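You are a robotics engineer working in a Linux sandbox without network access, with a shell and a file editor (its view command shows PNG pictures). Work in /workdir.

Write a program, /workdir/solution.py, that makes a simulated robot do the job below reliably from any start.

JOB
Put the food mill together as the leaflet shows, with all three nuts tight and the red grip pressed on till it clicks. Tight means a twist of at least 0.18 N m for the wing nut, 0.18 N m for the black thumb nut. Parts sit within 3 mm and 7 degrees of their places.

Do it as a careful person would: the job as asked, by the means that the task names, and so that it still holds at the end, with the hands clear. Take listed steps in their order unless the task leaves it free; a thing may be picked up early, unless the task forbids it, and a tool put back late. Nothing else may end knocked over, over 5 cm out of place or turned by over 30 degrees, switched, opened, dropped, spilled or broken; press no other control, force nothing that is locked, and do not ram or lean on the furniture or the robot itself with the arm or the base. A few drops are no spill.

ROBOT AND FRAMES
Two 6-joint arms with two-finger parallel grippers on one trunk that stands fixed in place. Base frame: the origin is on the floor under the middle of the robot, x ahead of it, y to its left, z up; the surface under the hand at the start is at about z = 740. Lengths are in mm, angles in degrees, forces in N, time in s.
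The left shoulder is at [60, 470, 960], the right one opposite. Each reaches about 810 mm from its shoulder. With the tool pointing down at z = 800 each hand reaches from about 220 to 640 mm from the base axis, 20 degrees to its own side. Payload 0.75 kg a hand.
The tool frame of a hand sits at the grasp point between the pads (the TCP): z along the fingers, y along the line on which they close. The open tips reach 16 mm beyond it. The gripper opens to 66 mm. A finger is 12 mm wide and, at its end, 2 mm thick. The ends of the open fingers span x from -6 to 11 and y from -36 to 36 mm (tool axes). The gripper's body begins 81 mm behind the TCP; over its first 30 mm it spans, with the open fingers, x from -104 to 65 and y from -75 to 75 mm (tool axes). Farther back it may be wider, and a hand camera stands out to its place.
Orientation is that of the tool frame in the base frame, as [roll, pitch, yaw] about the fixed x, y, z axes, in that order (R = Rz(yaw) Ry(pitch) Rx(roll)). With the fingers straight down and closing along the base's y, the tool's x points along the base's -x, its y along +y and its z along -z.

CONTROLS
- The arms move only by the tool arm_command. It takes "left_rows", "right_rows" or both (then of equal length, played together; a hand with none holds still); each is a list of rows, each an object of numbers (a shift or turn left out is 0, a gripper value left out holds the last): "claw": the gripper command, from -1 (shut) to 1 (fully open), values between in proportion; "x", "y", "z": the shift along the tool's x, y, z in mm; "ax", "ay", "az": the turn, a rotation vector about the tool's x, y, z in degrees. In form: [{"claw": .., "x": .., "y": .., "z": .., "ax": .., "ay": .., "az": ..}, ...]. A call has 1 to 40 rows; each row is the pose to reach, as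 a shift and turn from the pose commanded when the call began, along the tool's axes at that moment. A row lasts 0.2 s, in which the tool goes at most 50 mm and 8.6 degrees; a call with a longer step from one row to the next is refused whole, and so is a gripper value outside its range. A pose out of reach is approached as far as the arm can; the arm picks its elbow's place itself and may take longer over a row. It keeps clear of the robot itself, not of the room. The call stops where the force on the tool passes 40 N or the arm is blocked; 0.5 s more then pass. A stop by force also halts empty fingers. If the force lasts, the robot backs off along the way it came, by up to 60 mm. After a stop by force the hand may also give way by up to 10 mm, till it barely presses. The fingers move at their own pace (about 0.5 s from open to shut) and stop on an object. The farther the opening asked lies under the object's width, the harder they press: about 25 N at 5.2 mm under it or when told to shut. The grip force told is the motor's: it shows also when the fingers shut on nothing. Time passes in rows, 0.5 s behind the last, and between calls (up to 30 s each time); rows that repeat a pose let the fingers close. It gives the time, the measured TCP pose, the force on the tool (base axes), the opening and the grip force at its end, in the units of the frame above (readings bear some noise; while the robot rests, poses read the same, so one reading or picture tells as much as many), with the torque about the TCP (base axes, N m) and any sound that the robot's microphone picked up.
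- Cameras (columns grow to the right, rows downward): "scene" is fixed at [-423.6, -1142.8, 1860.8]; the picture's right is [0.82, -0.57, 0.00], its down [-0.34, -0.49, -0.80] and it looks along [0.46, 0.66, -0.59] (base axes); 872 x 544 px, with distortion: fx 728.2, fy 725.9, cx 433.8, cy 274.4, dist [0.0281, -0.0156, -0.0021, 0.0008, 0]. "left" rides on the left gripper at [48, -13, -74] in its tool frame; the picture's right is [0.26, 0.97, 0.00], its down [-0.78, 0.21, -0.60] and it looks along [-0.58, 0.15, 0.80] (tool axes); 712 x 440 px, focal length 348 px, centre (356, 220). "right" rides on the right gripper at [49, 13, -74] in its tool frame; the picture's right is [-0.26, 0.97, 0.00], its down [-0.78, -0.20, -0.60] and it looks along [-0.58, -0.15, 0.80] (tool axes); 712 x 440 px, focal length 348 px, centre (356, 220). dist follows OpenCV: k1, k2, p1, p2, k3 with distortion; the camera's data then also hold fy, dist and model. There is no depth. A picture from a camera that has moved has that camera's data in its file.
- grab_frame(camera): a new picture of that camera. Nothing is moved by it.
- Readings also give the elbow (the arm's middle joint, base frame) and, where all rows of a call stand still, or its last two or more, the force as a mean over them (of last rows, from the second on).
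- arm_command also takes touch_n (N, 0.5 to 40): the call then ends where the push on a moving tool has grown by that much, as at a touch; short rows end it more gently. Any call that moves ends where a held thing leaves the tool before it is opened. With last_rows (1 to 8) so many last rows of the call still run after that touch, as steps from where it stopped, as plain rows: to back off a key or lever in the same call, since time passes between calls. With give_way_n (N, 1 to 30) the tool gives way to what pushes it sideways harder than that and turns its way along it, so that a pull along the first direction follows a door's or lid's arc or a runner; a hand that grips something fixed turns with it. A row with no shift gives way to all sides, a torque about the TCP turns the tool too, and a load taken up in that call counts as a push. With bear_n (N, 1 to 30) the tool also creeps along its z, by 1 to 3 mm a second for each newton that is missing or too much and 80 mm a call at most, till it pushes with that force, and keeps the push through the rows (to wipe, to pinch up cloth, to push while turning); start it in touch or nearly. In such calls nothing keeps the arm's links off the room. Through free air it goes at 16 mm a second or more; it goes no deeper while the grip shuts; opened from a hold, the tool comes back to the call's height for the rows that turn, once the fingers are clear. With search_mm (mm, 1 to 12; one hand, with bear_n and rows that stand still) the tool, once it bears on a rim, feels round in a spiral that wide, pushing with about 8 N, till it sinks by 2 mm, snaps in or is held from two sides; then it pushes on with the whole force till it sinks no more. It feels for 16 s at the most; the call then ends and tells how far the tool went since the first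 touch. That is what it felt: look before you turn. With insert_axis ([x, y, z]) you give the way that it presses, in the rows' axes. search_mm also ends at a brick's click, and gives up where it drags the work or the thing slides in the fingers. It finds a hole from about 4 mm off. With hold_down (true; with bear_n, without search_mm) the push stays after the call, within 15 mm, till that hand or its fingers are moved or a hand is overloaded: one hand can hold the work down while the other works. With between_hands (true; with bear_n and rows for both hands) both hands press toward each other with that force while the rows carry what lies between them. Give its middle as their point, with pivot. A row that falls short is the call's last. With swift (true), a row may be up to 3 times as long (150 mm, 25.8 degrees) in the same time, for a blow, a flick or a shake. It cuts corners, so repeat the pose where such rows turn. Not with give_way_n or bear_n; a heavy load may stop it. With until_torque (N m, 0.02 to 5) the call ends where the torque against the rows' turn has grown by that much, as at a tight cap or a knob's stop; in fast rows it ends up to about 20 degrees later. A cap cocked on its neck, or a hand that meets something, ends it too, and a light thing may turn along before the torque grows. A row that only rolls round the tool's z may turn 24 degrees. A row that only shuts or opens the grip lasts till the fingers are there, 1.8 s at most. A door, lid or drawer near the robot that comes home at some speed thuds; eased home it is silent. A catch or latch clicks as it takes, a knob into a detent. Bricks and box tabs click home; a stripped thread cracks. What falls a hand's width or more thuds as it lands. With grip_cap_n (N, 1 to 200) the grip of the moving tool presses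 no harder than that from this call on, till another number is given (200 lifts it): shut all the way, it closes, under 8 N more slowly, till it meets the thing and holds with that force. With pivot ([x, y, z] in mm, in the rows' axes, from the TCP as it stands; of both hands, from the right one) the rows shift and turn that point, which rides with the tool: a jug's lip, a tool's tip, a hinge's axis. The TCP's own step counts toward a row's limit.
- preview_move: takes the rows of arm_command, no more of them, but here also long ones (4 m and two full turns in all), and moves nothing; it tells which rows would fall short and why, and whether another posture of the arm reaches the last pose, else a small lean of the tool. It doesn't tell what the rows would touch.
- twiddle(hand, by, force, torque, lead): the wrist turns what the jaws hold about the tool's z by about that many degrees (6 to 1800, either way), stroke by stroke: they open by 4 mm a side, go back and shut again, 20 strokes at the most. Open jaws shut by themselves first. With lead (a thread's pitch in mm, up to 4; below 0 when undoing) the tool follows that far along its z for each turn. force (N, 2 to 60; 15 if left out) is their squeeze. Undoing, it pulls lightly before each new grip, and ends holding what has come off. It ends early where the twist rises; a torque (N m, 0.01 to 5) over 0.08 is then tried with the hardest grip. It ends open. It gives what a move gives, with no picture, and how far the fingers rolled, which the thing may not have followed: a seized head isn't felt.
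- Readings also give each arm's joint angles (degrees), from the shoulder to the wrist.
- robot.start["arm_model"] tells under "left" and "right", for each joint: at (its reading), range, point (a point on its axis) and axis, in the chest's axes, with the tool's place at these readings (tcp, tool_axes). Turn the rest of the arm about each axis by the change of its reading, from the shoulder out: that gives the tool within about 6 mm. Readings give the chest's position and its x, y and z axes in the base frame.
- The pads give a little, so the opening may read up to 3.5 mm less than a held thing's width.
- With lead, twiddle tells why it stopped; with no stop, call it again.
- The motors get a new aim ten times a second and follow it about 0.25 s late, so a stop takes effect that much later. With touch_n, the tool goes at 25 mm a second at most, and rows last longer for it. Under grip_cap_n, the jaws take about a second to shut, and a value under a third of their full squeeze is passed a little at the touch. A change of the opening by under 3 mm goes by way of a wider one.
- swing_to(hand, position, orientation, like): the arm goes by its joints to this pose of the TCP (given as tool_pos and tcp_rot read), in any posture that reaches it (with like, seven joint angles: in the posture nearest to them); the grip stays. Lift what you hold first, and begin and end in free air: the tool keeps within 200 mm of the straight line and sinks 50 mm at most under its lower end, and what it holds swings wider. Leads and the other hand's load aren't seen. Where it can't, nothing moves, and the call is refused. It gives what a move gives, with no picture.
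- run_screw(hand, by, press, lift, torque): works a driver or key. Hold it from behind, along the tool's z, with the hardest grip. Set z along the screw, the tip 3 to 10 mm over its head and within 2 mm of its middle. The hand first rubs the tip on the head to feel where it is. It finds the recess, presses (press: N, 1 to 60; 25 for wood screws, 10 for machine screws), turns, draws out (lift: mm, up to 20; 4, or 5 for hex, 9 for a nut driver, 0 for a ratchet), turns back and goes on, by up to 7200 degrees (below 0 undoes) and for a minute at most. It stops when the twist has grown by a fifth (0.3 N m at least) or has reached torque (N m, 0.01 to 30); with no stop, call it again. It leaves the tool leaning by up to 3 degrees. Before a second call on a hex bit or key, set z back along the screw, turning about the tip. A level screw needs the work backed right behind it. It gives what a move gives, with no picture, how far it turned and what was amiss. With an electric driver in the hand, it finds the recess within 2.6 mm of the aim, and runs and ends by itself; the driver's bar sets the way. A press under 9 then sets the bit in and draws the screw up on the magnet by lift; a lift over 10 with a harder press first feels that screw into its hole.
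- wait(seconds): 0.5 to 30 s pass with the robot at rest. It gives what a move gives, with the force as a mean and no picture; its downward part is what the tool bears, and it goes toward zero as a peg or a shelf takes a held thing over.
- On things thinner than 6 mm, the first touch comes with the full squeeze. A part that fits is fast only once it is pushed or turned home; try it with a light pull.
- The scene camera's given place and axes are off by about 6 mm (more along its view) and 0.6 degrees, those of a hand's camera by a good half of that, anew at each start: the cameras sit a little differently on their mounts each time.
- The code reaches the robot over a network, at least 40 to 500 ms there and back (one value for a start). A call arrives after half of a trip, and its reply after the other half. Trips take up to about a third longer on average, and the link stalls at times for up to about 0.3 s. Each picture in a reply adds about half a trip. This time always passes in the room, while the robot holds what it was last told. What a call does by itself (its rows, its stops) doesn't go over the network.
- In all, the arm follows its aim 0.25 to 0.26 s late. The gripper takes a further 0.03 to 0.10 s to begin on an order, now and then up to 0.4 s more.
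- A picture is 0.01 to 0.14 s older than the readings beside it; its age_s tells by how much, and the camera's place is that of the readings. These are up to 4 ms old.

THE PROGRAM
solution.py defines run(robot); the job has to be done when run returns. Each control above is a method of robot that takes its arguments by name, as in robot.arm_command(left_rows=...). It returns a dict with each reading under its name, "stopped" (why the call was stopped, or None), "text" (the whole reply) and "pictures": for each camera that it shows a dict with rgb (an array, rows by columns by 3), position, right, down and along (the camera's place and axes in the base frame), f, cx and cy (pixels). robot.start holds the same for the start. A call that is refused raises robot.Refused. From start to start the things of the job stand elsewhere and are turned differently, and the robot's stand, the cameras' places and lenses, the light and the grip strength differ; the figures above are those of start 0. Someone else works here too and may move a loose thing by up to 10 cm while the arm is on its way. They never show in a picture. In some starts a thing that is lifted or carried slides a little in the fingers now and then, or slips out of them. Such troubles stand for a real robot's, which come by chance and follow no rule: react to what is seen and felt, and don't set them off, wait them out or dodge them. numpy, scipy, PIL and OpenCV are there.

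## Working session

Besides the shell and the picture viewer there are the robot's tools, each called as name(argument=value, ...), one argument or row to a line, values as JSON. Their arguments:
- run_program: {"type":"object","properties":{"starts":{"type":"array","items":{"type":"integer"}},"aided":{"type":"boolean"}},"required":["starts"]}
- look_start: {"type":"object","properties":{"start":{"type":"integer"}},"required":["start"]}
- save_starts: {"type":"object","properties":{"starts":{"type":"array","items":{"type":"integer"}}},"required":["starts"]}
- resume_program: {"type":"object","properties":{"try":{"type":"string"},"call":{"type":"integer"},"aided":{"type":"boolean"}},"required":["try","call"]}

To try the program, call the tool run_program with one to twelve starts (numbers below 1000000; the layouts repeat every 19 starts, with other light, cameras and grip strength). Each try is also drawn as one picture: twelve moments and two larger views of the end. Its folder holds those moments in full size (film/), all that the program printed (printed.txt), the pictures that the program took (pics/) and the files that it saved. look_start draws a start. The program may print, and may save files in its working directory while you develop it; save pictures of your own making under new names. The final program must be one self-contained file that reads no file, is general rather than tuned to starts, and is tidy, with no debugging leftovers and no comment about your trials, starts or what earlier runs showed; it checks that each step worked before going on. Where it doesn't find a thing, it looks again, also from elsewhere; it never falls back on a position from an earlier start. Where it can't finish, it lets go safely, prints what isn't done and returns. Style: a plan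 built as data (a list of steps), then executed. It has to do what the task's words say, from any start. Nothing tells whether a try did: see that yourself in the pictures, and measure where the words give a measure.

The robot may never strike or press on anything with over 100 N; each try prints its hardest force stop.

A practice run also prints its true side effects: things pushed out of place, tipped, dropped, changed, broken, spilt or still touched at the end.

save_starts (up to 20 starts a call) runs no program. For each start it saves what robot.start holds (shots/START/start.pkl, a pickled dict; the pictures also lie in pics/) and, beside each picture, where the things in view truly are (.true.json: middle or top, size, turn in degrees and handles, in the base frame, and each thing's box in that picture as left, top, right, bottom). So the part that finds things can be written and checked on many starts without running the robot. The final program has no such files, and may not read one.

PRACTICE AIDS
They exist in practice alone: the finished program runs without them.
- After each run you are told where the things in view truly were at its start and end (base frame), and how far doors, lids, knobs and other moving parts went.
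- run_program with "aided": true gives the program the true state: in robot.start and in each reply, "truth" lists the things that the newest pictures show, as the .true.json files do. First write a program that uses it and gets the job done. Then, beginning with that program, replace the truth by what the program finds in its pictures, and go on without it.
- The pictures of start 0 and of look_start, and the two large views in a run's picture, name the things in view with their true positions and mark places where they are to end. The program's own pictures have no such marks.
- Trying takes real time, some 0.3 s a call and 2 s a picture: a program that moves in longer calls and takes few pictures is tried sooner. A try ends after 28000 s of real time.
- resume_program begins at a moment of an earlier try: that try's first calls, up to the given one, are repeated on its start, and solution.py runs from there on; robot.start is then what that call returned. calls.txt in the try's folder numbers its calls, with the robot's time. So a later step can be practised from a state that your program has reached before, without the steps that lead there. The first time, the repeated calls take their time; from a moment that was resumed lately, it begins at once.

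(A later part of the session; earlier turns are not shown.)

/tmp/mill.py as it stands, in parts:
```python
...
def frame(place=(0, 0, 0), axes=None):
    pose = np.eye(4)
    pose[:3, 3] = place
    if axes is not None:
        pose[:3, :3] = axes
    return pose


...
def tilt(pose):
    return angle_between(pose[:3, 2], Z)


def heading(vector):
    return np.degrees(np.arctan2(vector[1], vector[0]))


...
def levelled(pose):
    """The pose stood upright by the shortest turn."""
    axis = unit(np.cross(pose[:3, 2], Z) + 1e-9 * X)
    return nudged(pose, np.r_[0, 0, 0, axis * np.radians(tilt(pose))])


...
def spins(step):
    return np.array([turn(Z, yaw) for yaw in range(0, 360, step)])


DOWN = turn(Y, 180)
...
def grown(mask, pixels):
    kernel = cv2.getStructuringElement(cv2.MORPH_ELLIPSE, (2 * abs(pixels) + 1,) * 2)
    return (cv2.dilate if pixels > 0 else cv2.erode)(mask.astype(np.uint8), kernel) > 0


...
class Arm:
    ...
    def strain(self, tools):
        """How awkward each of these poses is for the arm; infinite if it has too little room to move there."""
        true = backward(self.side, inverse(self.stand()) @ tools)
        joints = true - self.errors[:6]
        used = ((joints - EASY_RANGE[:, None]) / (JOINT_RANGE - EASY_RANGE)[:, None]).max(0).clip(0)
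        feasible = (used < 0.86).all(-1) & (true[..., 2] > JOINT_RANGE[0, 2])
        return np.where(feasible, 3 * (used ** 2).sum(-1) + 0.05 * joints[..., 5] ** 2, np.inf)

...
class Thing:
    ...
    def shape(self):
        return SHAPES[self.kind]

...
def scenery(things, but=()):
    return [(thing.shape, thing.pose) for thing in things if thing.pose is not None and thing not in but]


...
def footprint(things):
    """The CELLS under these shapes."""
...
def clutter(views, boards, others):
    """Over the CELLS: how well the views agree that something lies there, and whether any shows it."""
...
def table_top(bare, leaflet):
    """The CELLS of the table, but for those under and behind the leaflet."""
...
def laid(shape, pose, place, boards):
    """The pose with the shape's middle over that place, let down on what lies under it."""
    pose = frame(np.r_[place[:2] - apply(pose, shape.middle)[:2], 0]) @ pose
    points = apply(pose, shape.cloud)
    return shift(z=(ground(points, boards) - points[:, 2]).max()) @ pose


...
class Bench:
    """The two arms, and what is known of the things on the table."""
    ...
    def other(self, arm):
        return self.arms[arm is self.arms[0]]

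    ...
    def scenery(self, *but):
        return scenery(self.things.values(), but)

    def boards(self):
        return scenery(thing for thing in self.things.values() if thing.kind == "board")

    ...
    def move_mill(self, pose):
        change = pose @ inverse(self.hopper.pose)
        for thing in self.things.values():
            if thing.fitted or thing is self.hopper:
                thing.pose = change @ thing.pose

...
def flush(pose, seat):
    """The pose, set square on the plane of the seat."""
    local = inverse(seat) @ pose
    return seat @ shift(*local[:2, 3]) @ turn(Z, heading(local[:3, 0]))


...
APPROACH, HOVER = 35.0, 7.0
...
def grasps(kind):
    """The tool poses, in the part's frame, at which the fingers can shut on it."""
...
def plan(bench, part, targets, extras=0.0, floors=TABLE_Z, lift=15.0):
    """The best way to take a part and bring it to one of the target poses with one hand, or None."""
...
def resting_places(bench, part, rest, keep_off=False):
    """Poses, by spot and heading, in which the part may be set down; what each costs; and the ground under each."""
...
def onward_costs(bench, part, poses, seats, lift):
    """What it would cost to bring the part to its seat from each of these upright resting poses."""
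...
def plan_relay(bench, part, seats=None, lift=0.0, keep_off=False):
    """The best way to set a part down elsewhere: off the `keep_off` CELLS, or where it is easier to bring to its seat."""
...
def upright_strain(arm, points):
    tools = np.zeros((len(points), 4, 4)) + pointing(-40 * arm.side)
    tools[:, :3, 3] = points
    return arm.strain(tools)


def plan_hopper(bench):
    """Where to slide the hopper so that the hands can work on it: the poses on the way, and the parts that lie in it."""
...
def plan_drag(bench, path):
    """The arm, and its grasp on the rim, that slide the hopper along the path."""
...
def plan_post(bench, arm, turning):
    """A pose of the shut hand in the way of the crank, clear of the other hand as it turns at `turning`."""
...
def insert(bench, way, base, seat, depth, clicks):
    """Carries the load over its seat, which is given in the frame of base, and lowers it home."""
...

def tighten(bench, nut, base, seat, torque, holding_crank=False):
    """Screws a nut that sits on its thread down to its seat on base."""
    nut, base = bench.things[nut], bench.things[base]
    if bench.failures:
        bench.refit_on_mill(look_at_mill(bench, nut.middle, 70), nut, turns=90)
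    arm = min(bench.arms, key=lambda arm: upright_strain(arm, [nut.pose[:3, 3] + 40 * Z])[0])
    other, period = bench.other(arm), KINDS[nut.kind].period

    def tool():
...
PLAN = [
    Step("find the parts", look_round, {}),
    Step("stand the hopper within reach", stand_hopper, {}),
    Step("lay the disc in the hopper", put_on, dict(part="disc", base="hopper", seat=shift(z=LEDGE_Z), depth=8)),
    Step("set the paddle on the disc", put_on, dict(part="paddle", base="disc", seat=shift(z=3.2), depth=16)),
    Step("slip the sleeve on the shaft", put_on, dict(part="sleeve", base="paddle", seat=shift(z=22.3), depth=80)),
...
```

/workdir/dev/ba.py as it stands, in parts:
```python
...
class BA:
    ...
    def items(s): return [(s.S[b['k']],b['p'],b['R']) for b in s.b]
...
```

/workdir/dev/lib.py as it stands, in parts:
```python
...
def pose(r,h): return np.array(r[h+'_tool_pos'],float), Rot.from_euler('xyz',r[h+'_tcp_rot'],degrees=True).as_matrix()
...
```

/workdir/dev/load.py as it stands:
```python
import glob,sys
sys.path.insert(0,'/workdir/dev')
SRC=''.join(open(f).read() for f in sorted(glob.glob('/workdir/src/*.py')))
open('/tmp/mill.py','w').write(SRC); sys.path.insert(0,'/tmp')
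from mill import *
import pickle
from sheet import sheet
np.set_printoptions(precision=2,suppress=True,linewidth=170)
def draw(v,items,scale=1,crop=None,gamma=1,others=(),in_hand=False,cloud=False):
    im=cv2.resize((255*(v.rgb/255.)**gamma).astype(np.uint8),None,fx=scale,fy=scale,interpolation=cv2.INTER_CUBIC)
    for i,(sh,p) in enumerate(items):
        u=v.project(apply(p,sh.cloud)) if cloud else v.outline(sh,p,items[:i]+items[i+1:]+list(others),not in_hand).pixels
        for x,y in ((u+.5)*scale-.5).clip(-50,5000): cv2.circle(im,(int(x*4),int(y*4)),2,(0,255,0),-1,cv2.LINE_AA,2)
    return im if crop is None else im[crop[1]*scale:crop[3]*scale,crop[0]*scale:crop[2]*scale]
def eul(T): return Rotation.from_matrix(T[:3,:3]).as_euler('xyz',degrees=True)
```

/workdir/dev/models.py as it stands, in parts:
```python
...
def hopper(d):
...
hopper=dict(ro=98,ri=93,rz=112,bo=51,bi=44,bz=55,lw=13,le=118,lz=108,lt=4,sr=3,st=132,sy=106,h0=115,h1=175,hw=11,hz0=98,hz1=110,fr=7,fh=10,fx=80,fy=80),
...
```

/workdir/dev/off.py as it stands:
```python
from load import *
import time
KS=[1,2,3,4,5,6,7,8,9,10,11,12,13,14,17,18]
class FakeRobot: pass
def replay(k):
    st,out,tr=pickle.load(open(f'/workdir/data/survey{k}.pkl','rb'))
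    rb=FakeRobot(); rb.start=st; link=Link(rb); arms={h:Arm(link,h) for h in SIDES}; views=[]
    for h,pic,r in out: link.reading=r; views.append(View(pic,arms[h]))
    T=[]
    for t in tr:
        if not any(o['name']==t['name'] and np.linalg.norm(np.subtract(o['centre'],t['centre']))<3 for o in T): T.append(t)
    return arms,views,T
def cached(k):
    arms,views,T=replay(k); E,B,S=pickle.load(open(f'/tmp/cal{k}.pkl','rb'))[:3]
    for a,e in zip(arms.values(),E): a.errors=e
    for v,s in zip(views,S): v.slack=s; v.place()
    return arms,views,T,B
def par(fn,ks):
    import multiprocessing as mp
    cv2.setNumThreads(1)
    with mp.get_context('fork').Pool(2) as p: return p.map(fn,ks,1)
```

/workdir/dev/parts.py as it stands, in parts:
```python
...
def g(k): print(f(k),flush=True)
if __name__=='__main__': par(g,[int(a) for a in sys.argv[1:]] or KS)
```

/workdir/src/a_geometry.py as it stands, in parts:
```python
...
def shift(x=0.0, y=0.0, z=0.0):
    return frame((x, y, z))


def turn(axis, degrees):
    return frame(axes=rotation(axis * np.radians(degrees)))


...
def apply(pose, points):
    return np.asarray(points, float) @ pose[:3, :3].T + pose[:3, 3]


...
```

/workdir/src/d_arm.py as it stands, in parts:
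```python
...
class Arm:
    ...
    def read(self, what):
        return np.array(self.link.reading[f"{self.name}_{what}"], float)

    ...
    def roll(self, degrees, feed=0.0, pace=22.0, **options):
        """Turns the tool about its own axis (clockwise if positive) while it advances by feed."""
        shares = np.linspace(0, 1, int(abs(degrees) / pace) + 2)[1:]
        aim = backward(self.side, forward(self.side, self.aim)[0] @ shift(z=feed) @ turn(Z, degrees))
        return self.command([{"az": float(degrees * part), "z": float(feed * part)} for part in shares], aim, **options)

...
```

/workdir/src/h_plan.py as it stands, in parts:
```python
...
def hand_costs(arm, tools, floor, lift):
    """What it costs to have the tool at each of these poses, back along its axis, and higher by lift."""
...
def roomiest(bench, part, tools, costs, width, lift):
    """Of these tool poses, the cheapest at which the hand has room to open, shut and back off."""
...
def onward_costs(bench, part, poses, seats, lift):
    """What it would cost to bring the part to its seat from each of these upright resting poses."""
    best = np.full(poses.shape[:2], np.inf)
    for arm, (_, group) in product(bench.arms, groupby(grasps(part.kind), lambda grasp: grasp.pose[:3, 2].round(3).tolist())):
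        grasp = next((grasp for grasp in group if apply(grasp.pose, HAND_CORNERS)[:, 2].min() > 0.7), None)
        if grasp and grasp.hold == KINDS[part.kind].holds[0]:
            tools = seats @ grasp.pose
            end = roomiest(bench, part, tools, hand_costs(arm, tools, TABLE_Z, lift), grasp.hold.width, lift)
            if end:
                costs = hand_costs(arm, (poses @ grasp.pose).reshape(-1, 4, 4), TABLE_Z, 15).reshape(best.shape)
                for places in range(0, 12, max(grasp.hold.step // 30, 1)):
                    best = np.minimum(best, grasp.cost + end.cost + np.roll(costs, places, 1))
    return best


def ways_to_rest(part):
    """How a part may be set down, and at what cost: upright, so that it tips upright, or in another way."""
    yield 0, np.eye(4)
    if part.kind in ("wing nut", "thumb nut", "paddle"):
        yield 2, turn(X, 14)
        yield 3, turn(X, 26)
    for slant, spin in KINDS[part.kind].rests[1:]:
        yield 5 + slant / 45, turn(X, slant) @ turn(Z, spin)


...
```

```bash
cd /workdir && cat > dev/mock.py <<'EOF'
from off import *
import mill
def make(k):
    import os
    arms,views,T,B=cached(k)
    st=pickle.load(open(f'/workdir/data/survey{k}.pkl','rb'))[0]
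    rb=FakeRobot(); rb.start=st; b=Bench(rb)
    for a in b.arms: a.errors=arms[a.name].errors
    for n,p in zip(('left board','right board','hopper','leaflet'),B): b.things[n].pose=p
    for kind,p in pickle.load(open(f'/tmp/parts{k}.pkl','rb')):
        next(t for t in b.things.values() if t.kind==kind and t.pose is None).pose=p
    it=b.scenery()
    o,seen=clutter(views,b.boards(),scenery([b.hopper,b.things['leaflet']])); b.top=table_top(seen&(o<.3),B[3])
    pickle.dump((b.top,{n:t.pose for n,t in b.things.items()},[a.errors for a in b.arms],st),open(f'/tmp/mock{k}.pkl','wb'))
def bench(k):
    top,poses,E,st=pickle.load(open(f'/tmp/mock{k}.pkl','rb'))
    rb=FakeRobot(); rb.start=st; b=Bench(rb); b.top=top
    for n,p in poses.items(): b.things[n].pose=p
    for a,e in zip(b.arms,E): a.errors=e
    return b
if __name__=='__main__': par(make,KS)
EOF
cd dev && export OMP_NUM_THREADS=1 OPENBLAS_NUM_THREADS=1 && time python mock.py && cat > pl.py <<'EOF'
from mock import *
def desc(w):
    if w is None: return 'None'
    t=w.start@w.grasp; e=w.target@w.grasp
    return f"{w.arm.name[0]} c{w.cost:.1f} h{w.hold.height:.0f} tilt{tilt(t@DOWN):.0f}->{tilt(e@DOWN):.0f} o{w.opening:.0f}/{w.release:.0f} to{w.target[:2,3].round()} t{tilt(w.target):.0f}"
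def f(k):
    b=bench(k); out=[f'== {k}']; T0=time.time()
    def log(s): out.append(f'{time.time()-T0:5.1f} {s}')
    try:
        for _ in range(8):
            path,blk=plan_hopper(b)
            if path is None: break
            log(f'hopper {path[0,:2,3].round()} {heading(path[0,:3,0]):.0f} -> {path[-1,:2,3].round()} {heading(path[-1,:3,0]):.0f} {[p.name for p in blk]}')
            if blk:
                p=blk[0]; w=plan_relay(b,p,keep_off=grown(footprint([(b.hopper.shape,q) for q in path]),4)); log(f' aside {p.name} {desc(w)}')
                p.pose=w.target if tilt(w.target)>30 else levelled(w.target); continue
            arm,g=plan_drag(b,path); log(f' drag {arm.name}'); b.move_mill(path[-1])
        log(f'hopper at {b.hopper.pose[:2,3].round()} {heading(b.hopper.pose[:3,0]):.0f}')
        for s in PLAN:
            A=s.arguments
            if s.action is put_on:
                p,base=b.things[A['part']],b.things[A['base']]
                for _ in range(4):
                    seats=base.pose@A['seat']@spins(A.get('step',15)); lift=A['depth']+HOVER
                    w=plan(b,p,seats,lift=lift)
                    d=plan_relay(b,p,seats,lift) if w is None or w.cost>7 else None
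                    log(f'{p.name} @{p.pose[:2,3].round()} t{tilt(p.pose):.0f}: {desc(w)}'+(f' | detour {desc(d)}' if w is None or w.cost>7 else ''))
                    if w and not(d and d.cost+2<w.cost): break
                    p.pose=d.target if tilt(d.target)>30 else laid(p.shape,levelled(d.target),d.target[:3,3],b.boards())
                p.pose,p.fitted=w.target,True
            elif s.action is tighten:
                n=b.things[A['nut']]; n.pose=flush(n.pose,b.things[A['base']].pose@A['seat'])
                st=[upright_strain(a,[n.pose[:3,3]+40*Z])[0] for a in b.arms]; arm=b.arms[np.argmin(st)]
                log(f'  turn {arm.name} {min(st):.1f}')
                if A.get('holding_crank'):
                    t=plan_post(b,b.other(arm),frame(n.pose[:3,3]+23*Z)@DOWN); log(f'  post {t[:3,3].round()} strain {b.other(arm).strain(t[None])[0]:.1f}')
    except Exception as e:
        import traceback; log('FAIL '+(repr(e) if isinstance(e,Trouble) else traceback.format_exc()[-500:]))
    print('\n'.join(out),flush=True)
if __name__=='__main__': par(f,[int(a) for a in sys.argv[1:]] or KS)
EOF
time python pl.py 1 2
```

```text
== 1
  0.6 hopper [443.  16.] 4 -> [413.  46.] 4 []
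  0.7  drag right
  1.3 hopper at [413.  46.] 4
  1.6 disc @[315. 280.] t1: l c0.2 h11 tilt1->0 o30/30 to[413.  46.] t0
  2.1 paddle @[600. 235.] t0: l c0.2 h62 tilt7->7 o28/28 to[413.  46.] t0
  2.6 sleeve @[424. 382.] t90: l c2.6 h31 tilt48->42 o38/38 to[413.  46.] t0
  2.8 bar @[ 488. -479.] t2: r c3.9 h4 tilt21->21 o38/38 to[413.  46.] t0
  3.1 first wing nut @[ 491. -254.] t1: r c0.6 h4 tilt1->0 o30/30 to[420. -59.] t0
  3.1   turn right 0.0
  3.5 second wing nut @[ 493. -158.] t48: r c4.0 h4 tilt6->42 o30/30 to[406. 152.] t0
  3.5   turn left 0.0
  3.6 crank @[ 340. -175.] t1: r c1.7 h7 tilt27->28 o36/36 to[413.  46.] t0
  4.0 thumb nut @[278. -53.] t3: l c0.7 h8 tilt14->14 o42/42 to[413.  46.] t0
  4.0   turn left 0.1
  4.3   post [454.  -8. 877.] strain 0.1
  4.5 grip @[ 435. -267.] t1: r c2.3 h27 tilt36->35 o43/43 to[408. 114.] t0
== 2
  0.6 hopper [438.  35.] 178 -> [418.  55.] 178 []
  0.8  drag left
  1.3 hopper at [418.  55.] 178
  1.5 disc @[360. 386.] t1: l c0.2 h11 tilt1->0 o30/30 to[418.  55.] t0
  2.1 paddle @[536. 244.] t0: l c0.2 h62 tilt0->0 o28/28 to[418.  55.] t0
  4.7 sleeve @[597.  78.] t0: l c5.4 h31 tilt49->49 o38/38 to[418.  55.] t0
  4.9 bar @[ 486. -396.] t4: r c4.1 h4 tilt28->28 o30/38 to[418.  55.] t0
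  5.2 first wing nut @[ 367. -149.] t1: r c4.7 h4 tilt50->49 o30/30 to[421. 161.] t0
  5.2   turn left 0.0
  5.6 second wing nut @[430. -95.] t124: None | detour None
  5.6 FAIL Traceback (most recent call last):
  File "/workdir/dev/pl.py", line 29, in f
    p.pose=d.target if tilt(d.target)>30 else laid(p.shape,levelled(d.target),d.target[:3,3],b.boards())
                            ^^^^^^^^
AttributeError: 'NoneType' object has no attribute 'target'

real	0m12.307s
user	0m19.844s
sys	0m2.234s

real	0m6.536s
user	0m10.426s
sys	0m0.253s
```

```bash
cd /workdir/dev && export OMP_NUM_THREADS=1 OPENBLAS_NUM_THREADS=1 && sed -i "s/                    if w and not(d and d.cost+2<w.cost): break/                    if w and not(d and d.cost+2<w.cost): break\n                    if d is None: p.pose=laid(p.shape,np.eye(4),p.pose[:3,3],b.boards()); log('   !!! STUCK'); continue/" pl.py && time python pl.py > /tmp/pl.txt; grep -E "==|hopper|aside|STUCK|FAIL|detour|turn . [1-9]|post|c[4-9]\.|Error" /tmp/pl.txt | cut -c1-170
```

```text
== 1
  0.7 hopper [443.  16.] 4 -> [413.  46.] 4 []
  1.3 hopper at [413.  46.] 4
  3.6 second wing nut @[ 493. -158.] t48: r c4.0 h4 tilt6->42 o30/30 to[406. 152.] t0
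  4.6   post [454.  -8. 877.] strain 0.1
== 2
  0.6 hopper [438.  35.] 178 -> [418.  55.] 178 []
  1.3 hopper at [418.  55.] 178
  5.0 sleeve @[597.  78.] t0: l c5.4 h31 tilt49->49 o38/38 to[418.  55.] t0
  5.1 bar @[ 486. -396.] t4: r c4.1 h4 tilt28->28 o30/38 to[418.  55.] t0
  5.5 first wing nut @[ 367. -149.] t1: r c4.7 h4 tilt50->49 o30/30 to[421. 161.] t0
  5.9 second wing nut @[430. -95.] t124: None | detour None
  5.9    !!! STUCK
  7.2   post [463.   4. 877.] strain 0.4
== 3
  0.5 hopper [437. 101.] -0 -> [417.  61.] -0 ['first wing nut']
  1.3  aside first wing nut l c2.5 h4 tilt22->21 o30/30 to[575. 250.] t0
  1.8 hopper [437. 101.] -0 -> [417.  61.] -0 []
  2.4 hopper at [417.  61.] -0
  3.4 second wing nut @[ 331. -314.] t2: r c6.9 h4 tilt48->49 o22/30 to[417. 167.] t0
  3.9   post [448.  -2. 877.] strain 0.0
== 4
  0.5 hopper [560. 125.] -179 -> [440. 125.] 151 []
  1.0 hopper at [440. 125.] 151
  1.9 bar @[ 519. -229.] t3: r c5.8 h4 tilt42->42 o30/38 to[440. 125.] t0
  2.1 first wing nut @[ 397. -321.] t3: None | detour None
  2.1    !!! STUCK
  2.3 first wing nut @[ 397. -321.] t0: None | detour None
  2.3    !!! STUCK
  2.5 first wing nut @[ 397. -321.] t0: None | detour None
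  2.5    !!! STUCK
  2.7 first wing nut @[ 397. -321.] t0: None | detour None
  2.7    !!! STUCK
  2.7 FAIL Traceback (most recent call last):
AttributeError: 'NoneType' object has no attribute 'target'
== 5
  0.4 hopper at [433.  45.] -0
  1.3 second wing nut @[ 659. -197.] t2: None | detour None
  1.3    !!! STUCK
  1.5 second wing nut @[ 659. -197.] t0: None | detour None
  1.5    !!! STUCK
  1.7 second wing nut @[ 659. -197.] t0: None | detour None
  1.7    !!! STUCK
  1.8 second wing nut @[ 659. -197.] t0: None | detour None
  1.8    !!! STUCK
  1.8 FAIL Traceback (most recent call last):
AttributeError: 'NoneType' object has no attribute 'target'
== 7
  0.5 hopper [472. 107.] 1 -> [402.  67.] 1 []
  1.1 hopper at [402.  67.] 1
  2.1 second wing nut @[ 636. -201.] t1: r c5.9 h12 tilt50->49 o47/47 to[400. 173.] t0
  2.5 thumb nut @[621. -70.] t32: r c4.7 h8 tilt39->63 o42/42 to[402.  67.] t0
  2.7   post [435.   5. 877.] strain 0.0
== 6
  0.5 hopper [444.   8.] -175 -> [404. -42.] -175 []
  1.2 hopper at [404. -42.] -175
  2.5 first wing nut @[ 297. -154.] t126: None | detour None
  2.5    !!! STUCK
  3.8   post [434.  21. 877.] strain 0.1
== 9
  0.5 hopper [479.  90.] 2 -> [409.  50.] 2 []
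  1.1 hopper at [409.  50.] 2
  2.3 second wing nut @[ 620. -134.] t3: None | detour None
  2.3    !!! STUCK
  2.4 second wing nut @[ 620. -134.] t0: r c4.1 h4 tilt42->42 o30/30 to[404. 155.] t0
  2.9   post [442. -12. 877.] strain 0.0
== 8
  0.5 hopper [440.  -3.] -0 -> [420. -43.] 10 []
  1.1 hopper at [420. -43.] 10
  3.7   post [444.  23. 877.] strain 0.1
== 10
  0.5 hopper [475.   5.] -2 -> [415.  55.] -2 ['sleeve']
  1.6  aside sleeve r c0.8 h31 tilt8->7 o38/38 to[ 425. -200.] t0
  2.0 hopper [475.   5.] -2 -> [415.  55.] -2 []
  2.7 hopper at [415.  55.] -2
  3.5 bar @[ 455. -348.] t3: None | detour None
  3.5    !!! STUCK
  4.0 second wing nut @[ 413. -413.] t1: r c4.6 h12 tilt48->49 o47/47 to[418. 161.] t0
  4.5   post [445.  -8. 877.] strain 0.0
== 11
  0.5 hopper [515. 132.] -90 -> [415.  72.] -50 []
  1.0 hopper at [415.  72.] -50
  2.8 second wing nut @[296. -33.] t0: None | detour None
  2.8    !!! STUCK
  3.8 second wing nut @[296. -33.] t0: None | detour None
  3.8    !!! STUCK
  4.9 second wing nut @[296. -33.] t0: None | detour None
  4.9    !!! STUCK
  6.0 second wing nut @[296. -33.] t0: None | detour None
  6.0    !!! STUCK
  6.0 FAIL Traceback (most recent call last):
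AttributeError: 'NoneType' object has no attribute 'target'
== 12
  0.6 hopper [401. 156.] -2 -> [381. 136.] -2 []
  1.3 hopper at [381. 136.] -2
  2.5 second wing nut @[486. -65.] t1: None | detour None
  2.5    !!! STUCK
  2.7 second wing nut @[486. -65.] t0: None | detour None
  2.7    !!! STUCK
  2.9 second wing nut @[486. -65.] t0: None | detour None
  2.9    !!! STUCK
  3.1 second wing nut @[486. -65.] t0: None | detour None
  3.1    !!! STUCK
  3.1 FAIL Traceback (most recent call last):
AttributeError: 'NoneType' object has no attribute 'target'
== 13
  0.6 hopper [425.  14.] -5 -> [415.  54.] -5 []
  1.3 hopper at [415.  54.] -5
  2.4 second wing nut @[ 397. -274.] t0: r c4.7 h4 tilt49->49 o30/30 to[424. 160.] t0
  3.0 thumb nut @[ 653. -252.] t175: None | detour None
  3.0    !!! STUCK
  3.4   post [452.  -5. 877.] strain 0.1
== 14
  0.5 hopper [408.  93.] 0 -> [388.  73.] 0 []
  1.2 hopper at [388.  73.] 0
  2.6 second wing nut @[555. -67.] t48: None | detour None
  2.6    !!! STUCK
  2.8 second wing nut @[555. -67.] t0: None | detour None
  2.8    !!! STUCK
  3.0 second wing nut @[555. -67.] t0: None | detour None
  3.0    !!! STUCK
  3.3 second wing nut @[555. -67.] t0: None | detour None
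  3.3    !!! STUCK
  3.3 FAIL Traceback (most recent call last):
AttributeError: 'NoneType' object has no attribute 'target'
== 17
  0.5 hopper [445.  51.] 0 -> [415.  51.] 0 []
  1.2 hopper at [415.  51.] 0
  2.7 second wing nut @[511. -86.] t125: None | detour None
  2.7    !!! STUCK
  2.9 second wing nut @[511. -86.] t0: r c5.3 h12 tilt42->42 o47/47 to[415. 157.] t0
  3.8   post [453.  -7. 877.] strain 0.0
== 18
  0.4 hopper [565.  49.] 179 -> [455.  69.] 139 []
  1.0 hopper at [455.  69.] 139
  1.7 bar @[ 501. -402.] t0: r c4.9 h4 tilt28->28 o38/38 to[455.  69.] t0
  2.9 crank @[331.  20.] t1: r c4.4 h7 tilt49->49 o36/36 to[455.  69.] t0
  3.2   post [389.  46. 877.] strain 0.0
real	0m32.464s
user	1m0.824s
sys	0m0.908s
```

```bash
cd /workdir/dev && export OMP_NUM_THREADS=1 OPENBLAS_NUM_THREADS=1 && cat > /tmp/t.py <<'EOF'
import sys; sys.path.insert(0,'/workdir/dev')
from pl import *
b=bench(4); b.move_mill(frame((440,125,740))@turn(Z,151))
p=b.things['first wing nut']; seats=b.hopper.pose@shift(y=-STUD_Y,z=126)@spins(15)
poses,costs,floors=resting_places(b,p,np.eye(4)); print(np.isfinite(costs).sum(),costs.shape)
on=onward_costs(b,p,poses,seats,13); print(np.isfinite(on).sum(), np.isfinite(on+costs).sum())
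ok=np.isfinite((on+costs).min(1)); print(SPOTS[ok][:,:2,3].T, (on+costs).min(1)[ok])
for g in grasps('wing nut'): print(round(g.cost,1),g.hold.height,round(tilt(g.pose@DOWN)),apply(g.pose,16*Z).round(1),apply(g.pose,HAND_CORNERS)[:,2].min().round(1))
EOF
python /tmp/t.py
```

```text
2457 (645, 12)
0 0
[] []
2.4 4.5 98 [-8.3  0.   3.1] -130.0
2.5 4.5 98 [-5.3  0.   2.7] -130.4
2.6 4.5 98 [-3.3  0.   2.4] -130.7
2.9 4.5 98 [-2.3  0.   2.3] -130.8
3.5 4.5 98 [-1.3  0.   2.2] -131.0
2.4 4.5 91 [-8.   0.   2.1] -110.0
2.5 4.5 91 [-5.   0.   2.1] -110.1
2.6 4.5 91 [-3.   0.   2.1] -110.1
2.9 4.5 91 [-2.  0.  2.] -110.1
3.5 4.5 91 [-1.  0.  2.] -110.1
2.4 4.5 84 [-7.7  0.   1.2] -97.5
2.5 4.5 84 [-4.7  0.   1.5] -97.2
2.6 4.5 84 [-2.7  0.   1.7] -97.0
2.9 4.5 84 [-1.7  0.   1.8] -96.9
3.5 4.5 84 [-0.7  0.   1.9] -96.8
2.4 4.5 77 [-7.2  0.   0.3] -85.0
2.5 4.5 77 [-4.3  0.   0.9] -84.3
2.6 4.5 77 [-2.4  0.   1.4] -83.9
2.9 4.5 77 [-1.4  0.   1.6] -83.7
3.5 4.5 77 [-0.4  0.   1.8] -83.4
2.4 4.5 70 [-6.7  0.  -0.6] -71.2
2.5 4.5 70 [-3.8  0.   0.4] -70.2
2.6 4.5 70 [-2.   0.   1.1] -69.5
2.9 4.5 70 [-1.   0.   1.5] -69.2
3.5 4.5 70 [-0.1  0.   1.8] -68.8
2.4 4.5 63 [-6.   0.  -1.4] -56.3
2.5 4.5 63 [-3.3  0.   0. ] -54.9
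2.6 4.5 63 [-1.5  0.   0.9] -54.0
2.9 4.5 63 [-0.6  0.   1.4] -53.5
3.5 4.5 63 [0.2 0.  1.8] -53.1
2.4 4.5 56 [-5.2  0.  -2. ] -40.4
2.5 4.5 56 [-2.7  0.  -0.4] -38.7
2.6 4.5 56 [-1.1  0.   0.7] -37.6
2.9 4.5 56 [-0.3  0.   1.3] -37.1
3.5 4.5 56 [0.6 0.  1.9] -36.5
2.1 4.5 49 [-4.4  0.  -2.6] -23.9
2.2 4.5 49 [-2.1  0.  -0.7] -21.9
2.4 4.5 49 [-0.6  0.   0.6] -20.6
2.6 4.5 49 [0.1 0.  1.3] -19.9
3.2 4.5 49 [0.9 0.  2. ] -19.3
1.6 4.5 42 [-3.5  0.  -3.1] -6.9
1.7 4.5 42 [-1.5  0.  -0.9] -4.7
1.8 4.5 42 [-0.1  0.   0.6] -3.2
2.0 4.5 42 [0.5 0.  1.3] -2.5
2.6 4.5 42 [1.2 0.  2.1] -1.7
1.1 4.5 35 [-2.5  0.  -3.5] -4.9
1.2 4.5 35 [-0.8  0.  -1. ] -2.5
1.4 4.5 35 [0.3 0.  0.6] -0.8
1.6 4.5 35 [0.9 0.  1.4] -0.0
2.2 4.5 35 [1.5 0.  2.2] 0.8
0.8 4.5 28 [-1.5  0.  -3.7] -4.9
0.9 4.5 28 [-0.1  0.  -1.1] -2.3
1.0 4.5 28 [0.8 0.  0.7] -0.5
1.2 4.5 28 [1.3 0.  1.6] 0.4
1.8 4.5 28 [1.7 0.  2.4] 1.3
0.5 4.5 21 [-0.5  0.  -3.9] -4.8
0.6 4.5 21 [ 0.5  0.  -1.1] -2.0
0.8 4.5 21 [1.3 0.  0.8] -0.1
1.0 4.5 21 [1.6 0.  1.7] 0.8
1.6 4.5 21 [2.  0.  2.7] 1.8
0.3 4.5 14 [ 0.5  0.  -3.9] -4.5
0.4 4.5 14 [ 1.2  0.  -1. ] -1.6
0.6 4.5 14 [1.7 0.  1. ] 0.4
0.8 4.5 14 [1.9 0.  2. ] 1.3
1.4 4.5 14 [2.2 0.  2.9] 2.3
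0.2 4.5 7 [ 1.5  0.  -3.7] -4.0
0.3 4.5 7 [ 1.9  0.  -0.8] -1.1
0.4 4.5 7 [2.1 0.  1.2] 0.9
0.6 4.5 7 [2.2 0.  2.2] 1.9
1.2 4.5 7 [2.4 0.  3.2] 2.9
0.1 4.5 0 [ 2.5  0.  -3.5] -3.5
0.2 4.5 0 [ 2.5  0.  -0.5] -0.5
0.4 4.5 0 [2.5 0.  1.5] 1.5
0.6 4.5 0 [2.5 0.  2.5] 2.5
1.2 4.5 0 [2.5 0.  3.5] 3.5
0.2 4.5 7 [ 3.5  0.  -3.1] -4.1
0.3 4.5 7 [ 3.1  0.  -0.2] -1.1
0.4 4.5 7 [2.8 0.  1.8] 0.9
0.6 4.5 7 [2.7 0.  2.8] 1.9
1.2 4.5 7 [2.6 0.  3.8] 2.9
0.3 4.5 14 [ 4.4  0.  -2.7] -4.5
0.4 4.5 14 [3.6 0.  0.3] -1.6
0.6 4.5 14 [3.2 0.  2.2] 0.4
0.8 4.5 14 [2.9 0.  3.2] 1.3
1.4 4.5 14 [2.7 0.  4.1] 2.3
0.5 4.5 21 [ 5.2  0.  -2.1] -4.8
0.6 4.5 21 [4.1 0.  0.7] -2.0
0.8 4.5 21 [3.4 0.  2.6] -0.1
1.0 4.5 21 [3.1 0.  3.5] 0.8
1.6 4.5 21 [2.7 0.  4.5] 1.7
0.8 4.5 28 [ 6.   0.  -1.4] -5.0
0.9 4.5 28 [4.6 0.  1.3] -2.3
1.0 4.5 28 [3.6 0.  3. ] -0.5
1.2 4.5 28 [3.1 0.  3.9] 0.3
1.8 4.5 28 [2.7 0.  4.8] 1.2
1.1 4.5 35 [ 6.6  0.  -0.6] -5.0
1.2 4.5 35 [4.9 0.  1.8] -2.5
1.4 4.5 35 [3.8 0.  3.5] -0.9
1.6 4.5 35 [3.2 0.  4.3] -0.1
2.2 4.5 35 [2.6 0.  5.1] 0.8
1.6 4.5 42 [7.2 0.  0.2] -4.9
1.7 4.5 42 [5.2 0.  2.5] -2.6
1.8 4.5 42 [3.9 0.  3.9] -1.1
2.0 4.5 42 [3.2 0.  4.7] -0.4
2.6 4.5 42 [2.5 0.  5.4] 0.3
2.1 4.5 49 [7.7 0.  1.1] -4.6
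2.2 4.5 49 [5.4 0.  3.1] -2.6
2.4 4.5 49 [3.9 0.  4.4] -1.3
2.6 4.5 49 [3.1 0.  5.1] -0.7
3.2 4.5 49 [2.4 0.  5.7] -0.0
2.4 4.5 56 [8.  0.  2.1] -14.6
2.5 4.5 56 [5.5 0.  3.8] -12.9
2.6 4.5 56 [3.9 0.  4.9] -11.8
2.9 4.5 56 [3.1 0.  5.5] -11.2
3.5 4.5 56 [2.2 0.  6. ] -10.6
2.4 4.5 63 [8.3 0.  3.1] -25.7
2.5 4.5 63 [5.6 0.  4.5] -24.3
2.6 4.5 63 [3.8 0.  5.4] -23.4
2.9 4.5 63 [2.9 0.  5.8] -23.0
3.5 4.5 63 [2.  0.  6.3] -22.5
2.4 4.5 70 [8.4 0.  4.1] -36.4
2.5 4.5 70 [5.6 0.  5.1] -35.3
2.6 4.5 70 [3.7 0.  5.8] -34.6
2.9 4.5 70 [2.7 0.  6.2] -34.3
3.5 4.5 70 [1.8 0.  6.5] -34.0
2.4 4.5 77 [8.4 0.  5.1] -46.4
2.5 4.5 77 [5.4 0.  5.8] -45.7
2.6 4.5 77 [3.5 0.  6.3] -45.3
2.9 4.5 77 [2.5 0.  6.5] -45.1
3.5 4.5 77 [1.5 0.  6.7] -44.8
2.4 4.5 84 [8.2 0.  6.2] -55.7
2.5 4.5 84 [5.2 0.  6.5] -55.4
2.6 4.5 84 [3.2 0.  6.7] -55.2
2.9 4.5 84 [2.3 0.  6.8] -55.1
3.5 4.5 84 [1.3 0.  6.9] -55.0
2.4 4.5 91 [8.  0.  7.1] -65.1
2.5 4.5 91 [5.  0.  7.1] -65.2
2.6 4.5 91 [3.  0.  7.1] -65.2
2.9 4.5 91 [2. 0. 7.] -65.2
3.5 4.5 91 [1. 0. 7.] -65.2
2.4 4.5 98 [7.6 0.  8.1] -79.3
2.5 4.5 98 [4.6 0.  7.7] -79.7
2.6 4.5 98 [2.6 0.  7.4] -80.0
2.9 4.5 98 [1.6 0.  7.3] -80.2
3.5 4.5 98 [0.6 0.  7.1] -80.3
3.4 12 98 [-0.  -8.3 10.6] -122.5
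3.5 12 98 [-0.  -5.3 10.2] -122.9
3.6 12 98 [-0.  -3.3  9.9] -123.2
3.9 12 98 [-0.  -2.3  9.8] -123.3
4.5 12 98 [-0.  -1.3  9.7] -123.5
3.4 12 91 [-0.  -8.   9.6] -102.5
3.5 12 91 [-0.  -5.   9.6] -102.6
3.6 12 91 [-0.  -3.   9.6] -102.6
3.9 12 91 [-0.  -2.   9.5] -102.6
4.5 12 91 [-0.  -1.   9.5] -102.6
3.4 12 84 [-0.  -7.7  8.7] -90.0
3.5 12 84 [-0.  -4.7  9. ] -89.7
3.6 12 84 [-0.  -2.7  9.2] -89.5
3.9 12 84 [-0.  -1.7  9.3] -89.4
4.5 12 84 [-0.  -0.7  9.4] -89.3
3.4 12 77 [-0.  -7.2  7.8] -77.5
3.5 12 77 [-0.  -4.3  8.4] -76.8
3.6 12 77 [-0.  -2.4  8.9] -76.4
3.9 12 77 [-0.  -1.4  9.1] -76.2
4.5 12 77 [-0.  -0.4  9.3] -75.9
3.4 12 70 [-0.  -6.7  6.9] -63.7
3.5 12 70 [-0.  -3.8  7.9] -62.7
3.6 12 70 [-0.  -2.   8.6] -62.0
3.9 12 70 [-0. -1.  9.] -61.7
4.5 12 70 [-0.  -0.1  9.3] -61.3
3.4 12 63 [-0.  -6.   6.1] -48.8
3.5 12 63 [-0.  -3.3  7.5] -47.4
3.6 12 63 [-0.  -1.5  8.4] -46.5
3.9 12 63 [-0.  -0.6  8.9] -46.0
4.5 12 63 [0.  0.2 9.3] -45.6
3.4 12 56 [-0.  -5.2  5.5] -32.9
3.5 12 56 [-0.  -2.7  7.1] -31.2
3.6 12 56 [-0.  -1.1  8.2] -30.1
3.9 12 56 [-0.  -0.3  8.8] -29.6
4.5 12 56 [0.  0.6 9.4] -29.0
3.1 12 49 [-0.  -4.4  4.9] -16.4
3.2 12 49 [-0.  -2.1  6.8] -14.4
3.4 12 49 [-0.  -0.6  8.1] -13.1
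3.6 12 49 [0.  0.1 8.8] -12.4
4.2 12 49 [0.  0.9 9.5] -11.8
2.6 12 42 [-0.  -3.5  4.4] 0.6
2.7 12 42 [-0.  -1.5  6.6] 2.8
2.8 12 42 [-0.  -0.1  8.1] 4.3
3.0 12 42 [0.  0.5 8.8] 5.0
3.6 12 42 [0.  1.2 9.6] 5.8
2.1 12 35 [-0.  -2.5  4. ] 2.6
2.2 12 35 [-0.  -0.8  6.5] 5.0
2.4 12 35 [0.  0.3 8.1] 6.7
2.6 12 35 [0.  0.9 8.9] 7.5
3.2 12 35 [0.  1.5 9.7] 8.3
1.8 12 28 [-0.  -1.5  3.8] 2.6
1.9 12 28 [-0.  -0.1  6.4] 5.2
2.0 12 28 [0.  0.8 8.2] 7.0
2.2 12 28 [0.  1.3 9.1] 7.9
2.8 12 28 [0.  1.7 9.9] 8.8
1.5 12 21 [-0.  -0.5  3.6] 2.7
1.6 12 21 [0.  0.5 6.4] 5.5
1.8 12 21 [0.  1.3 8.3] 7.4
2.0 12 21 [0.  1.6 9.2] 8.3
2.6 12 21 [ 0.   2.  10.2] 9.3
1.3 12 14 [0.  0.5 3.6] 3.0
1.4 12 14 [0.  1.2 6.5] 5.9
1.6 12 14 [0.  1.7 8.5] 7.9
1.8 12 14 [0.  1.9 9.5] 8.8
2.4 12 14 [ 0.   2.2 10.4] 9.8
1.2 12 7 [0.  1.5 3.8] 3.5
1.3 12 7 [0.  1.9 6.7] 6.4
1.4 12 7 [0.  2.1 8.7] 8.4
1.6 12 7 [0.  2.2 9.7] 9.4
2.2 12 7 [ 0.   2.4 10.7] 10.4
1.1 12 0 [0.  2.5 4. ] 4.0
1.2 12 0 [0.  2.5 7. ] 7.0
1.4 12 0 [0.  2.5 9. ] 9.0
1.6 12 0 [ 0.   2.5 10. ] 10.0
2.2 12 0 [ 0.   2.5 11. ] 11.0
1.2 12 7 [0.  3.5 4.4] 3.4
1.3 12 7 [0.  3.1 7.3] 6.4
1.4 12 7 [0.  2.8 9.3] 8.4
1.6 12 7 [ 0.   2.7 10.3] 9.4
2.2 12 7 [ 0.   2.6 11.3] 10.4
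1.3 12 14 [0.  4.4 4.8] 3.0
1.4 12 14 [0.  3.6 7.8] 5.9
1.6 12 14 [0.  3.2 9.7] 7.9
1.8 12 14 [ 0.   2.9 10.7] 8.8
2.4 12 14 [ 0.   2.7 11.6] 9.8
1.5 12 21 [0.  5.2 5.4] 2.7
1.6 12 21 [0.  4.1 8.2] 5.5
1.8 12 21 [ 0.   3.4 10.1] 7.4
2.0 12 21 [ 0.   3.1 11. ] 8.3
2.6 12 21 [ 0.   2.7 12. ] 9.2
1.8 12 28 [0.  6.  6.1] 2.5
1.9 12 28 [0.  4.6 8.8] 5.2
2.0 12 28 [ 0.   3.6 10.5] 7.0
2.2 12 28 [ 0.   3.1 11.4] 7.8
2.8 12 28 [ 0.   2.7 12.3] 8.7
2.1 12 35 [0.  6.6 6.9] 2.5
2.2 12 35 [0.  4.9 9.3] 5.0
2.4 12 35 [ 0.   3.8 11. ] 6.6
2.6 12 35 [ 0.   3.2 11.8] 7.4
3.2 12 35 [ 0.   2.6 12.6] 8.3
2.6 12 42 [0.  7.2 7.7] 2.6
2.7 12 42 [ 0.   5.2 10. ] 4.9
2.8 12 42 [ 0.   3.9 11.4] 6.4
3.0 12 42 [ 0.   3.2 12.2] 7.1
3.6 12 42 [ 0.   2.5 12.9] 7.8
3.1 12 49 [0.  7.7 8.6] 2.9
3.2 12 49 [ 0.   5.4 10.6] 4.9
3.4 12 49 [ 0.   3.9 11.9] 6.2
3.6 12 49 [ 0.   3.1 12.6] 6.8
4.2 12 49 [ 0.   2.4 13.2] 7.5
3.4 12 56 [0.  8.  9.6] -7.1
3.5 12 56 [ 0.   5.5 11.3] -5.4
3.6 12 56 [ 0.   3.9 12.4] -4.3
3.9 12 56 [ 0.   3.1 13. ] -3.7
4.5 12 56 [ 0.   2.2 13.5] -3.1
3.4 12 63 [ 0.   8.3 10.6] -18.2
3.5 12 63 [ 0.   5.6 12. ] -16.8
3.6 12 63 [ 0.   3.8 12.9] -15.9
3.9 12 63 [ 0.   2.9 13.3] -15.5
4.5 12 63 [ 0.   2.  13.8] -15.0
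3.4 12 70 [ 0.   8.4 11.6] -28.9
3.5 12 70 [ 0.   5.6 12.6] -27.8
3.6 12 70 [ 0.   3.7 13.3] -27.1
3.9 12 70 [ 0.   2.7 13.7] -26.8
4.5 12 70 [ 0.   1.8 14. ] -26.5
3.4 12 77 [ 0.   8.4 12.6] -38.9
3.5 12 77 [ 0.   5.4 13.3] -38.2
3.6 12 77 [ 0.   3.5 13.8] -37.8
3.9 12 77 [ 0.   2.5 14. ] -37.6
4.5 12 77 [ 0.   1.5 14.2] -37.3
3.4 12 84 [ 0.   8.2 13.7] -48.2
3.5 12 84 [ 0.   5.2 14. ] -47.9
3.6 12 84 [ 0.   3.2 14.2] -47.7
3.9 12 84 [ 0.   2.3 14.3] -47.6
4.5 12 84 [ 0.   1.3 14.4] -47.5
3.4 12 91 [ 0.   8.  14.6] -57.6
3.5 12 91 [ 0.   5.  14.6] -57.7
3.6 12 91 [ 0.   3.  14.6] -57.7
3.9 12 91 [ 0.   2.  14.5] -57.7
4.5 12 91 [ 0.   1.  14.5] -57.7
3.4 12 98 [ 0.   7.6 15.6] -71.8
3.5 12 98 [ 0.   4.6 15.2] -72.2
3.6 12 98 [ 0.   2.6 14.9] -72.5
3.9 12 98 [ 0.   1.6 14.8] -72.7
4.5 12 98 [ 0.   0.6 14.6] -72.8
```

```bash
cd /workdir && python - <<'EOF'
import re
p='src/h_plan.py'; s=open(p).read()
old=s[s.index("    best = np.full(poses.shape[:2], np.inf)\n    for arm, (_, group)"):s.index("def ways_to_rest")]
new='''    best = np.full(poses.shape[:2], np.inf)
    deepest = {(grasp.hold, round(grasp.pose[0, 2] + grasp.pose[1, 2], 3)): grasp for grasp in grasps(part.kind)[::-1]
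               if apply(grasp.pose, HAND_CORNERS)[:, 2].min() > 0.7}
    for arm, grasp in product(bench.arms, deepest.values()):
        tools = seats @ grasp.pose
        end = roomiest(bench, part, tools, hand_costs(arm, tools, TABLE_Z, lift), grasp.hold.width, lift)
        if end:
            costs = hand_costs(arm, (poses @ grasp.pose).reshape(-1, 4, 4), TABLE_Z, 15).reshape(best.shape)
            for places in range(0, 12, max(grasp.hold.step // 30, 1)):
                best = np.minimum(best, grasp.cost + end.cost + np.roll(costs, places, 1))
    return best


'''
open(p,'w').write(s.replace(old,new))
EOF
cd dev; export OMP_NUM_THREADS=1 OPENBLAS_NUM_THREADS=1; time python pl.py > /tmp/pl.txt; grep -E "==|aside|STUCK|FAIL|detour|turn . [1-9]|c[5-9]\.|Error" /tmp/pl.txt | cut -c1-170
```

```text
== 1
== 3
  1.0  aside first wing nut l c2.5 h4 tilt22->21 o30/30 to[575. 250.] t0
  3.1 second wing nut @[ 331. -314.] t2: r c6.9 h4 tilt48->49 o22/30 to[417. 167.] t0
== 2
  4.9 sleeve @[597.  78.] t0: l c5.4 h31 tilt49->49 o38/38 to[418.  55.] t0
  7.8 second wing nut @[430. -95.] t124: None | detour None
  7.8    !!! STUCK
== 5
  3.8 second wing nut @[ 659. -197.] t2: None | detour r c7.5 h12 tilt36->35 o47/47 to[300. -75.] t0
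== 4
  1.7 bar @[ 519. -229.] t3: r c5.8 h4 tilt42->42 o30/38 to[440. 125.] t0
  3.6 first wing nut @[ 397. -321.] t3: None | detour r c2.9 h4 tilt3->0 o30/30 to[400. -75.] t0
  5.7 first wing nut @[400. -75.] t0: None | detour r c2.5 h4 tilt0->0 o30/30 to[400. -75.] t0
  7.5 first wing nut @[400. -75.] t0: None | detour r c2.5 h4 tilt0->0 o30/30 to[400. -75.] t0
  9.3 first wing nut @[400. -75.] t0: None | detour r c2.5 h4 tilt0->0 o30/30 to[400. -75.] t0
  9.3 FAIL Traceback (most recent call last):
AttributeError: 'NoneType' object has no attribute 'target'
== 7
  2.2 second wing nut @[ 636. -201.] t1: r c5.9 h12 tilt50->49 o47/47 to[400. 173.] t0
== 6
  5.5 first wing nut @[ 297. -154.] t126: None | detour None
  5.5    !!! STUCK
== 8
== 9
  4.2 second wing nut @[ 620. -134.] t3: None | detour r c6.0 h12 tilt31->28 o47/47 to[ 325. -100.] t0
  7.3 second wing nut @[ 325. -100.] t0: None | detour r c5.1 h4 tilt7->7 o30/30 to[ 400. -175.] t0
== 10
  1.7  aside sleeve r c0.8 h31 tilt8->7 o38/38 to[ 425. -200.] t0
  4.6 bar @[ 455. -348.] t3: None | detour r c6.3 h4 tilt3->0 o30/38 to[ 475. -325.] t0
== 11
  8.3 second wing nut @[296. -33.] t0: None | detour r c7.0 h12 tilt35->35 o47/47 to[ 400. -100.] t0
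 12.5 second wing nut @[ 400. -100.] t0: None | detour r c3.3 h4 tilt14->14 o30/30 to[275. -50.] t0
== 12
  7.1 second wing nut @[486. -65.] t1: None | detour r c2.6 h4 tilt8->7 o30/30 to[350. -75.] t0
 10.2 crank @[441.  -1.] t27: None | detour None
 10.2    !!! STUCK
 13.5 crank @[407.  -1.] t0: None | detour None
 13.5    !!! STUCK
 17.3 crank @[374.  -1.] t0: None | detour None
 17.3    !!! STUCK
 21.7 crank @[340.  -1.] t0: None | detour None
 21.7    !!! STUCK
 21.7 FAIL Traceback (most recent call last):
AttributeError: 'NoneType' object has no attribute 'target'
== 13
  7.9 thumb nut @[ 653. -252.] t175: None | detour None
  7.9    !!! STUCK
== 14
  7.3 second wing nut @[555. -67.] t48: None | detour None
  7.3    !!! STUCK
  9.4 second wing nut @[555. -67.] t0: None | detour r c7.7 h4 tilt28->28 o30/30 to[ 300. -125.] t0
== 17
  8.0 second wing nut @[511. -86.] t125: None | detour None
  8.0    !!! STUCK
  8.2 second wing nut @[511. -86.] t0: r c5.3 h12 tilt42->42 o47/47 to[415. 157.] t0
== 18
real	1m9.503s
user	1m44.239s
sys	0m0.885s
```

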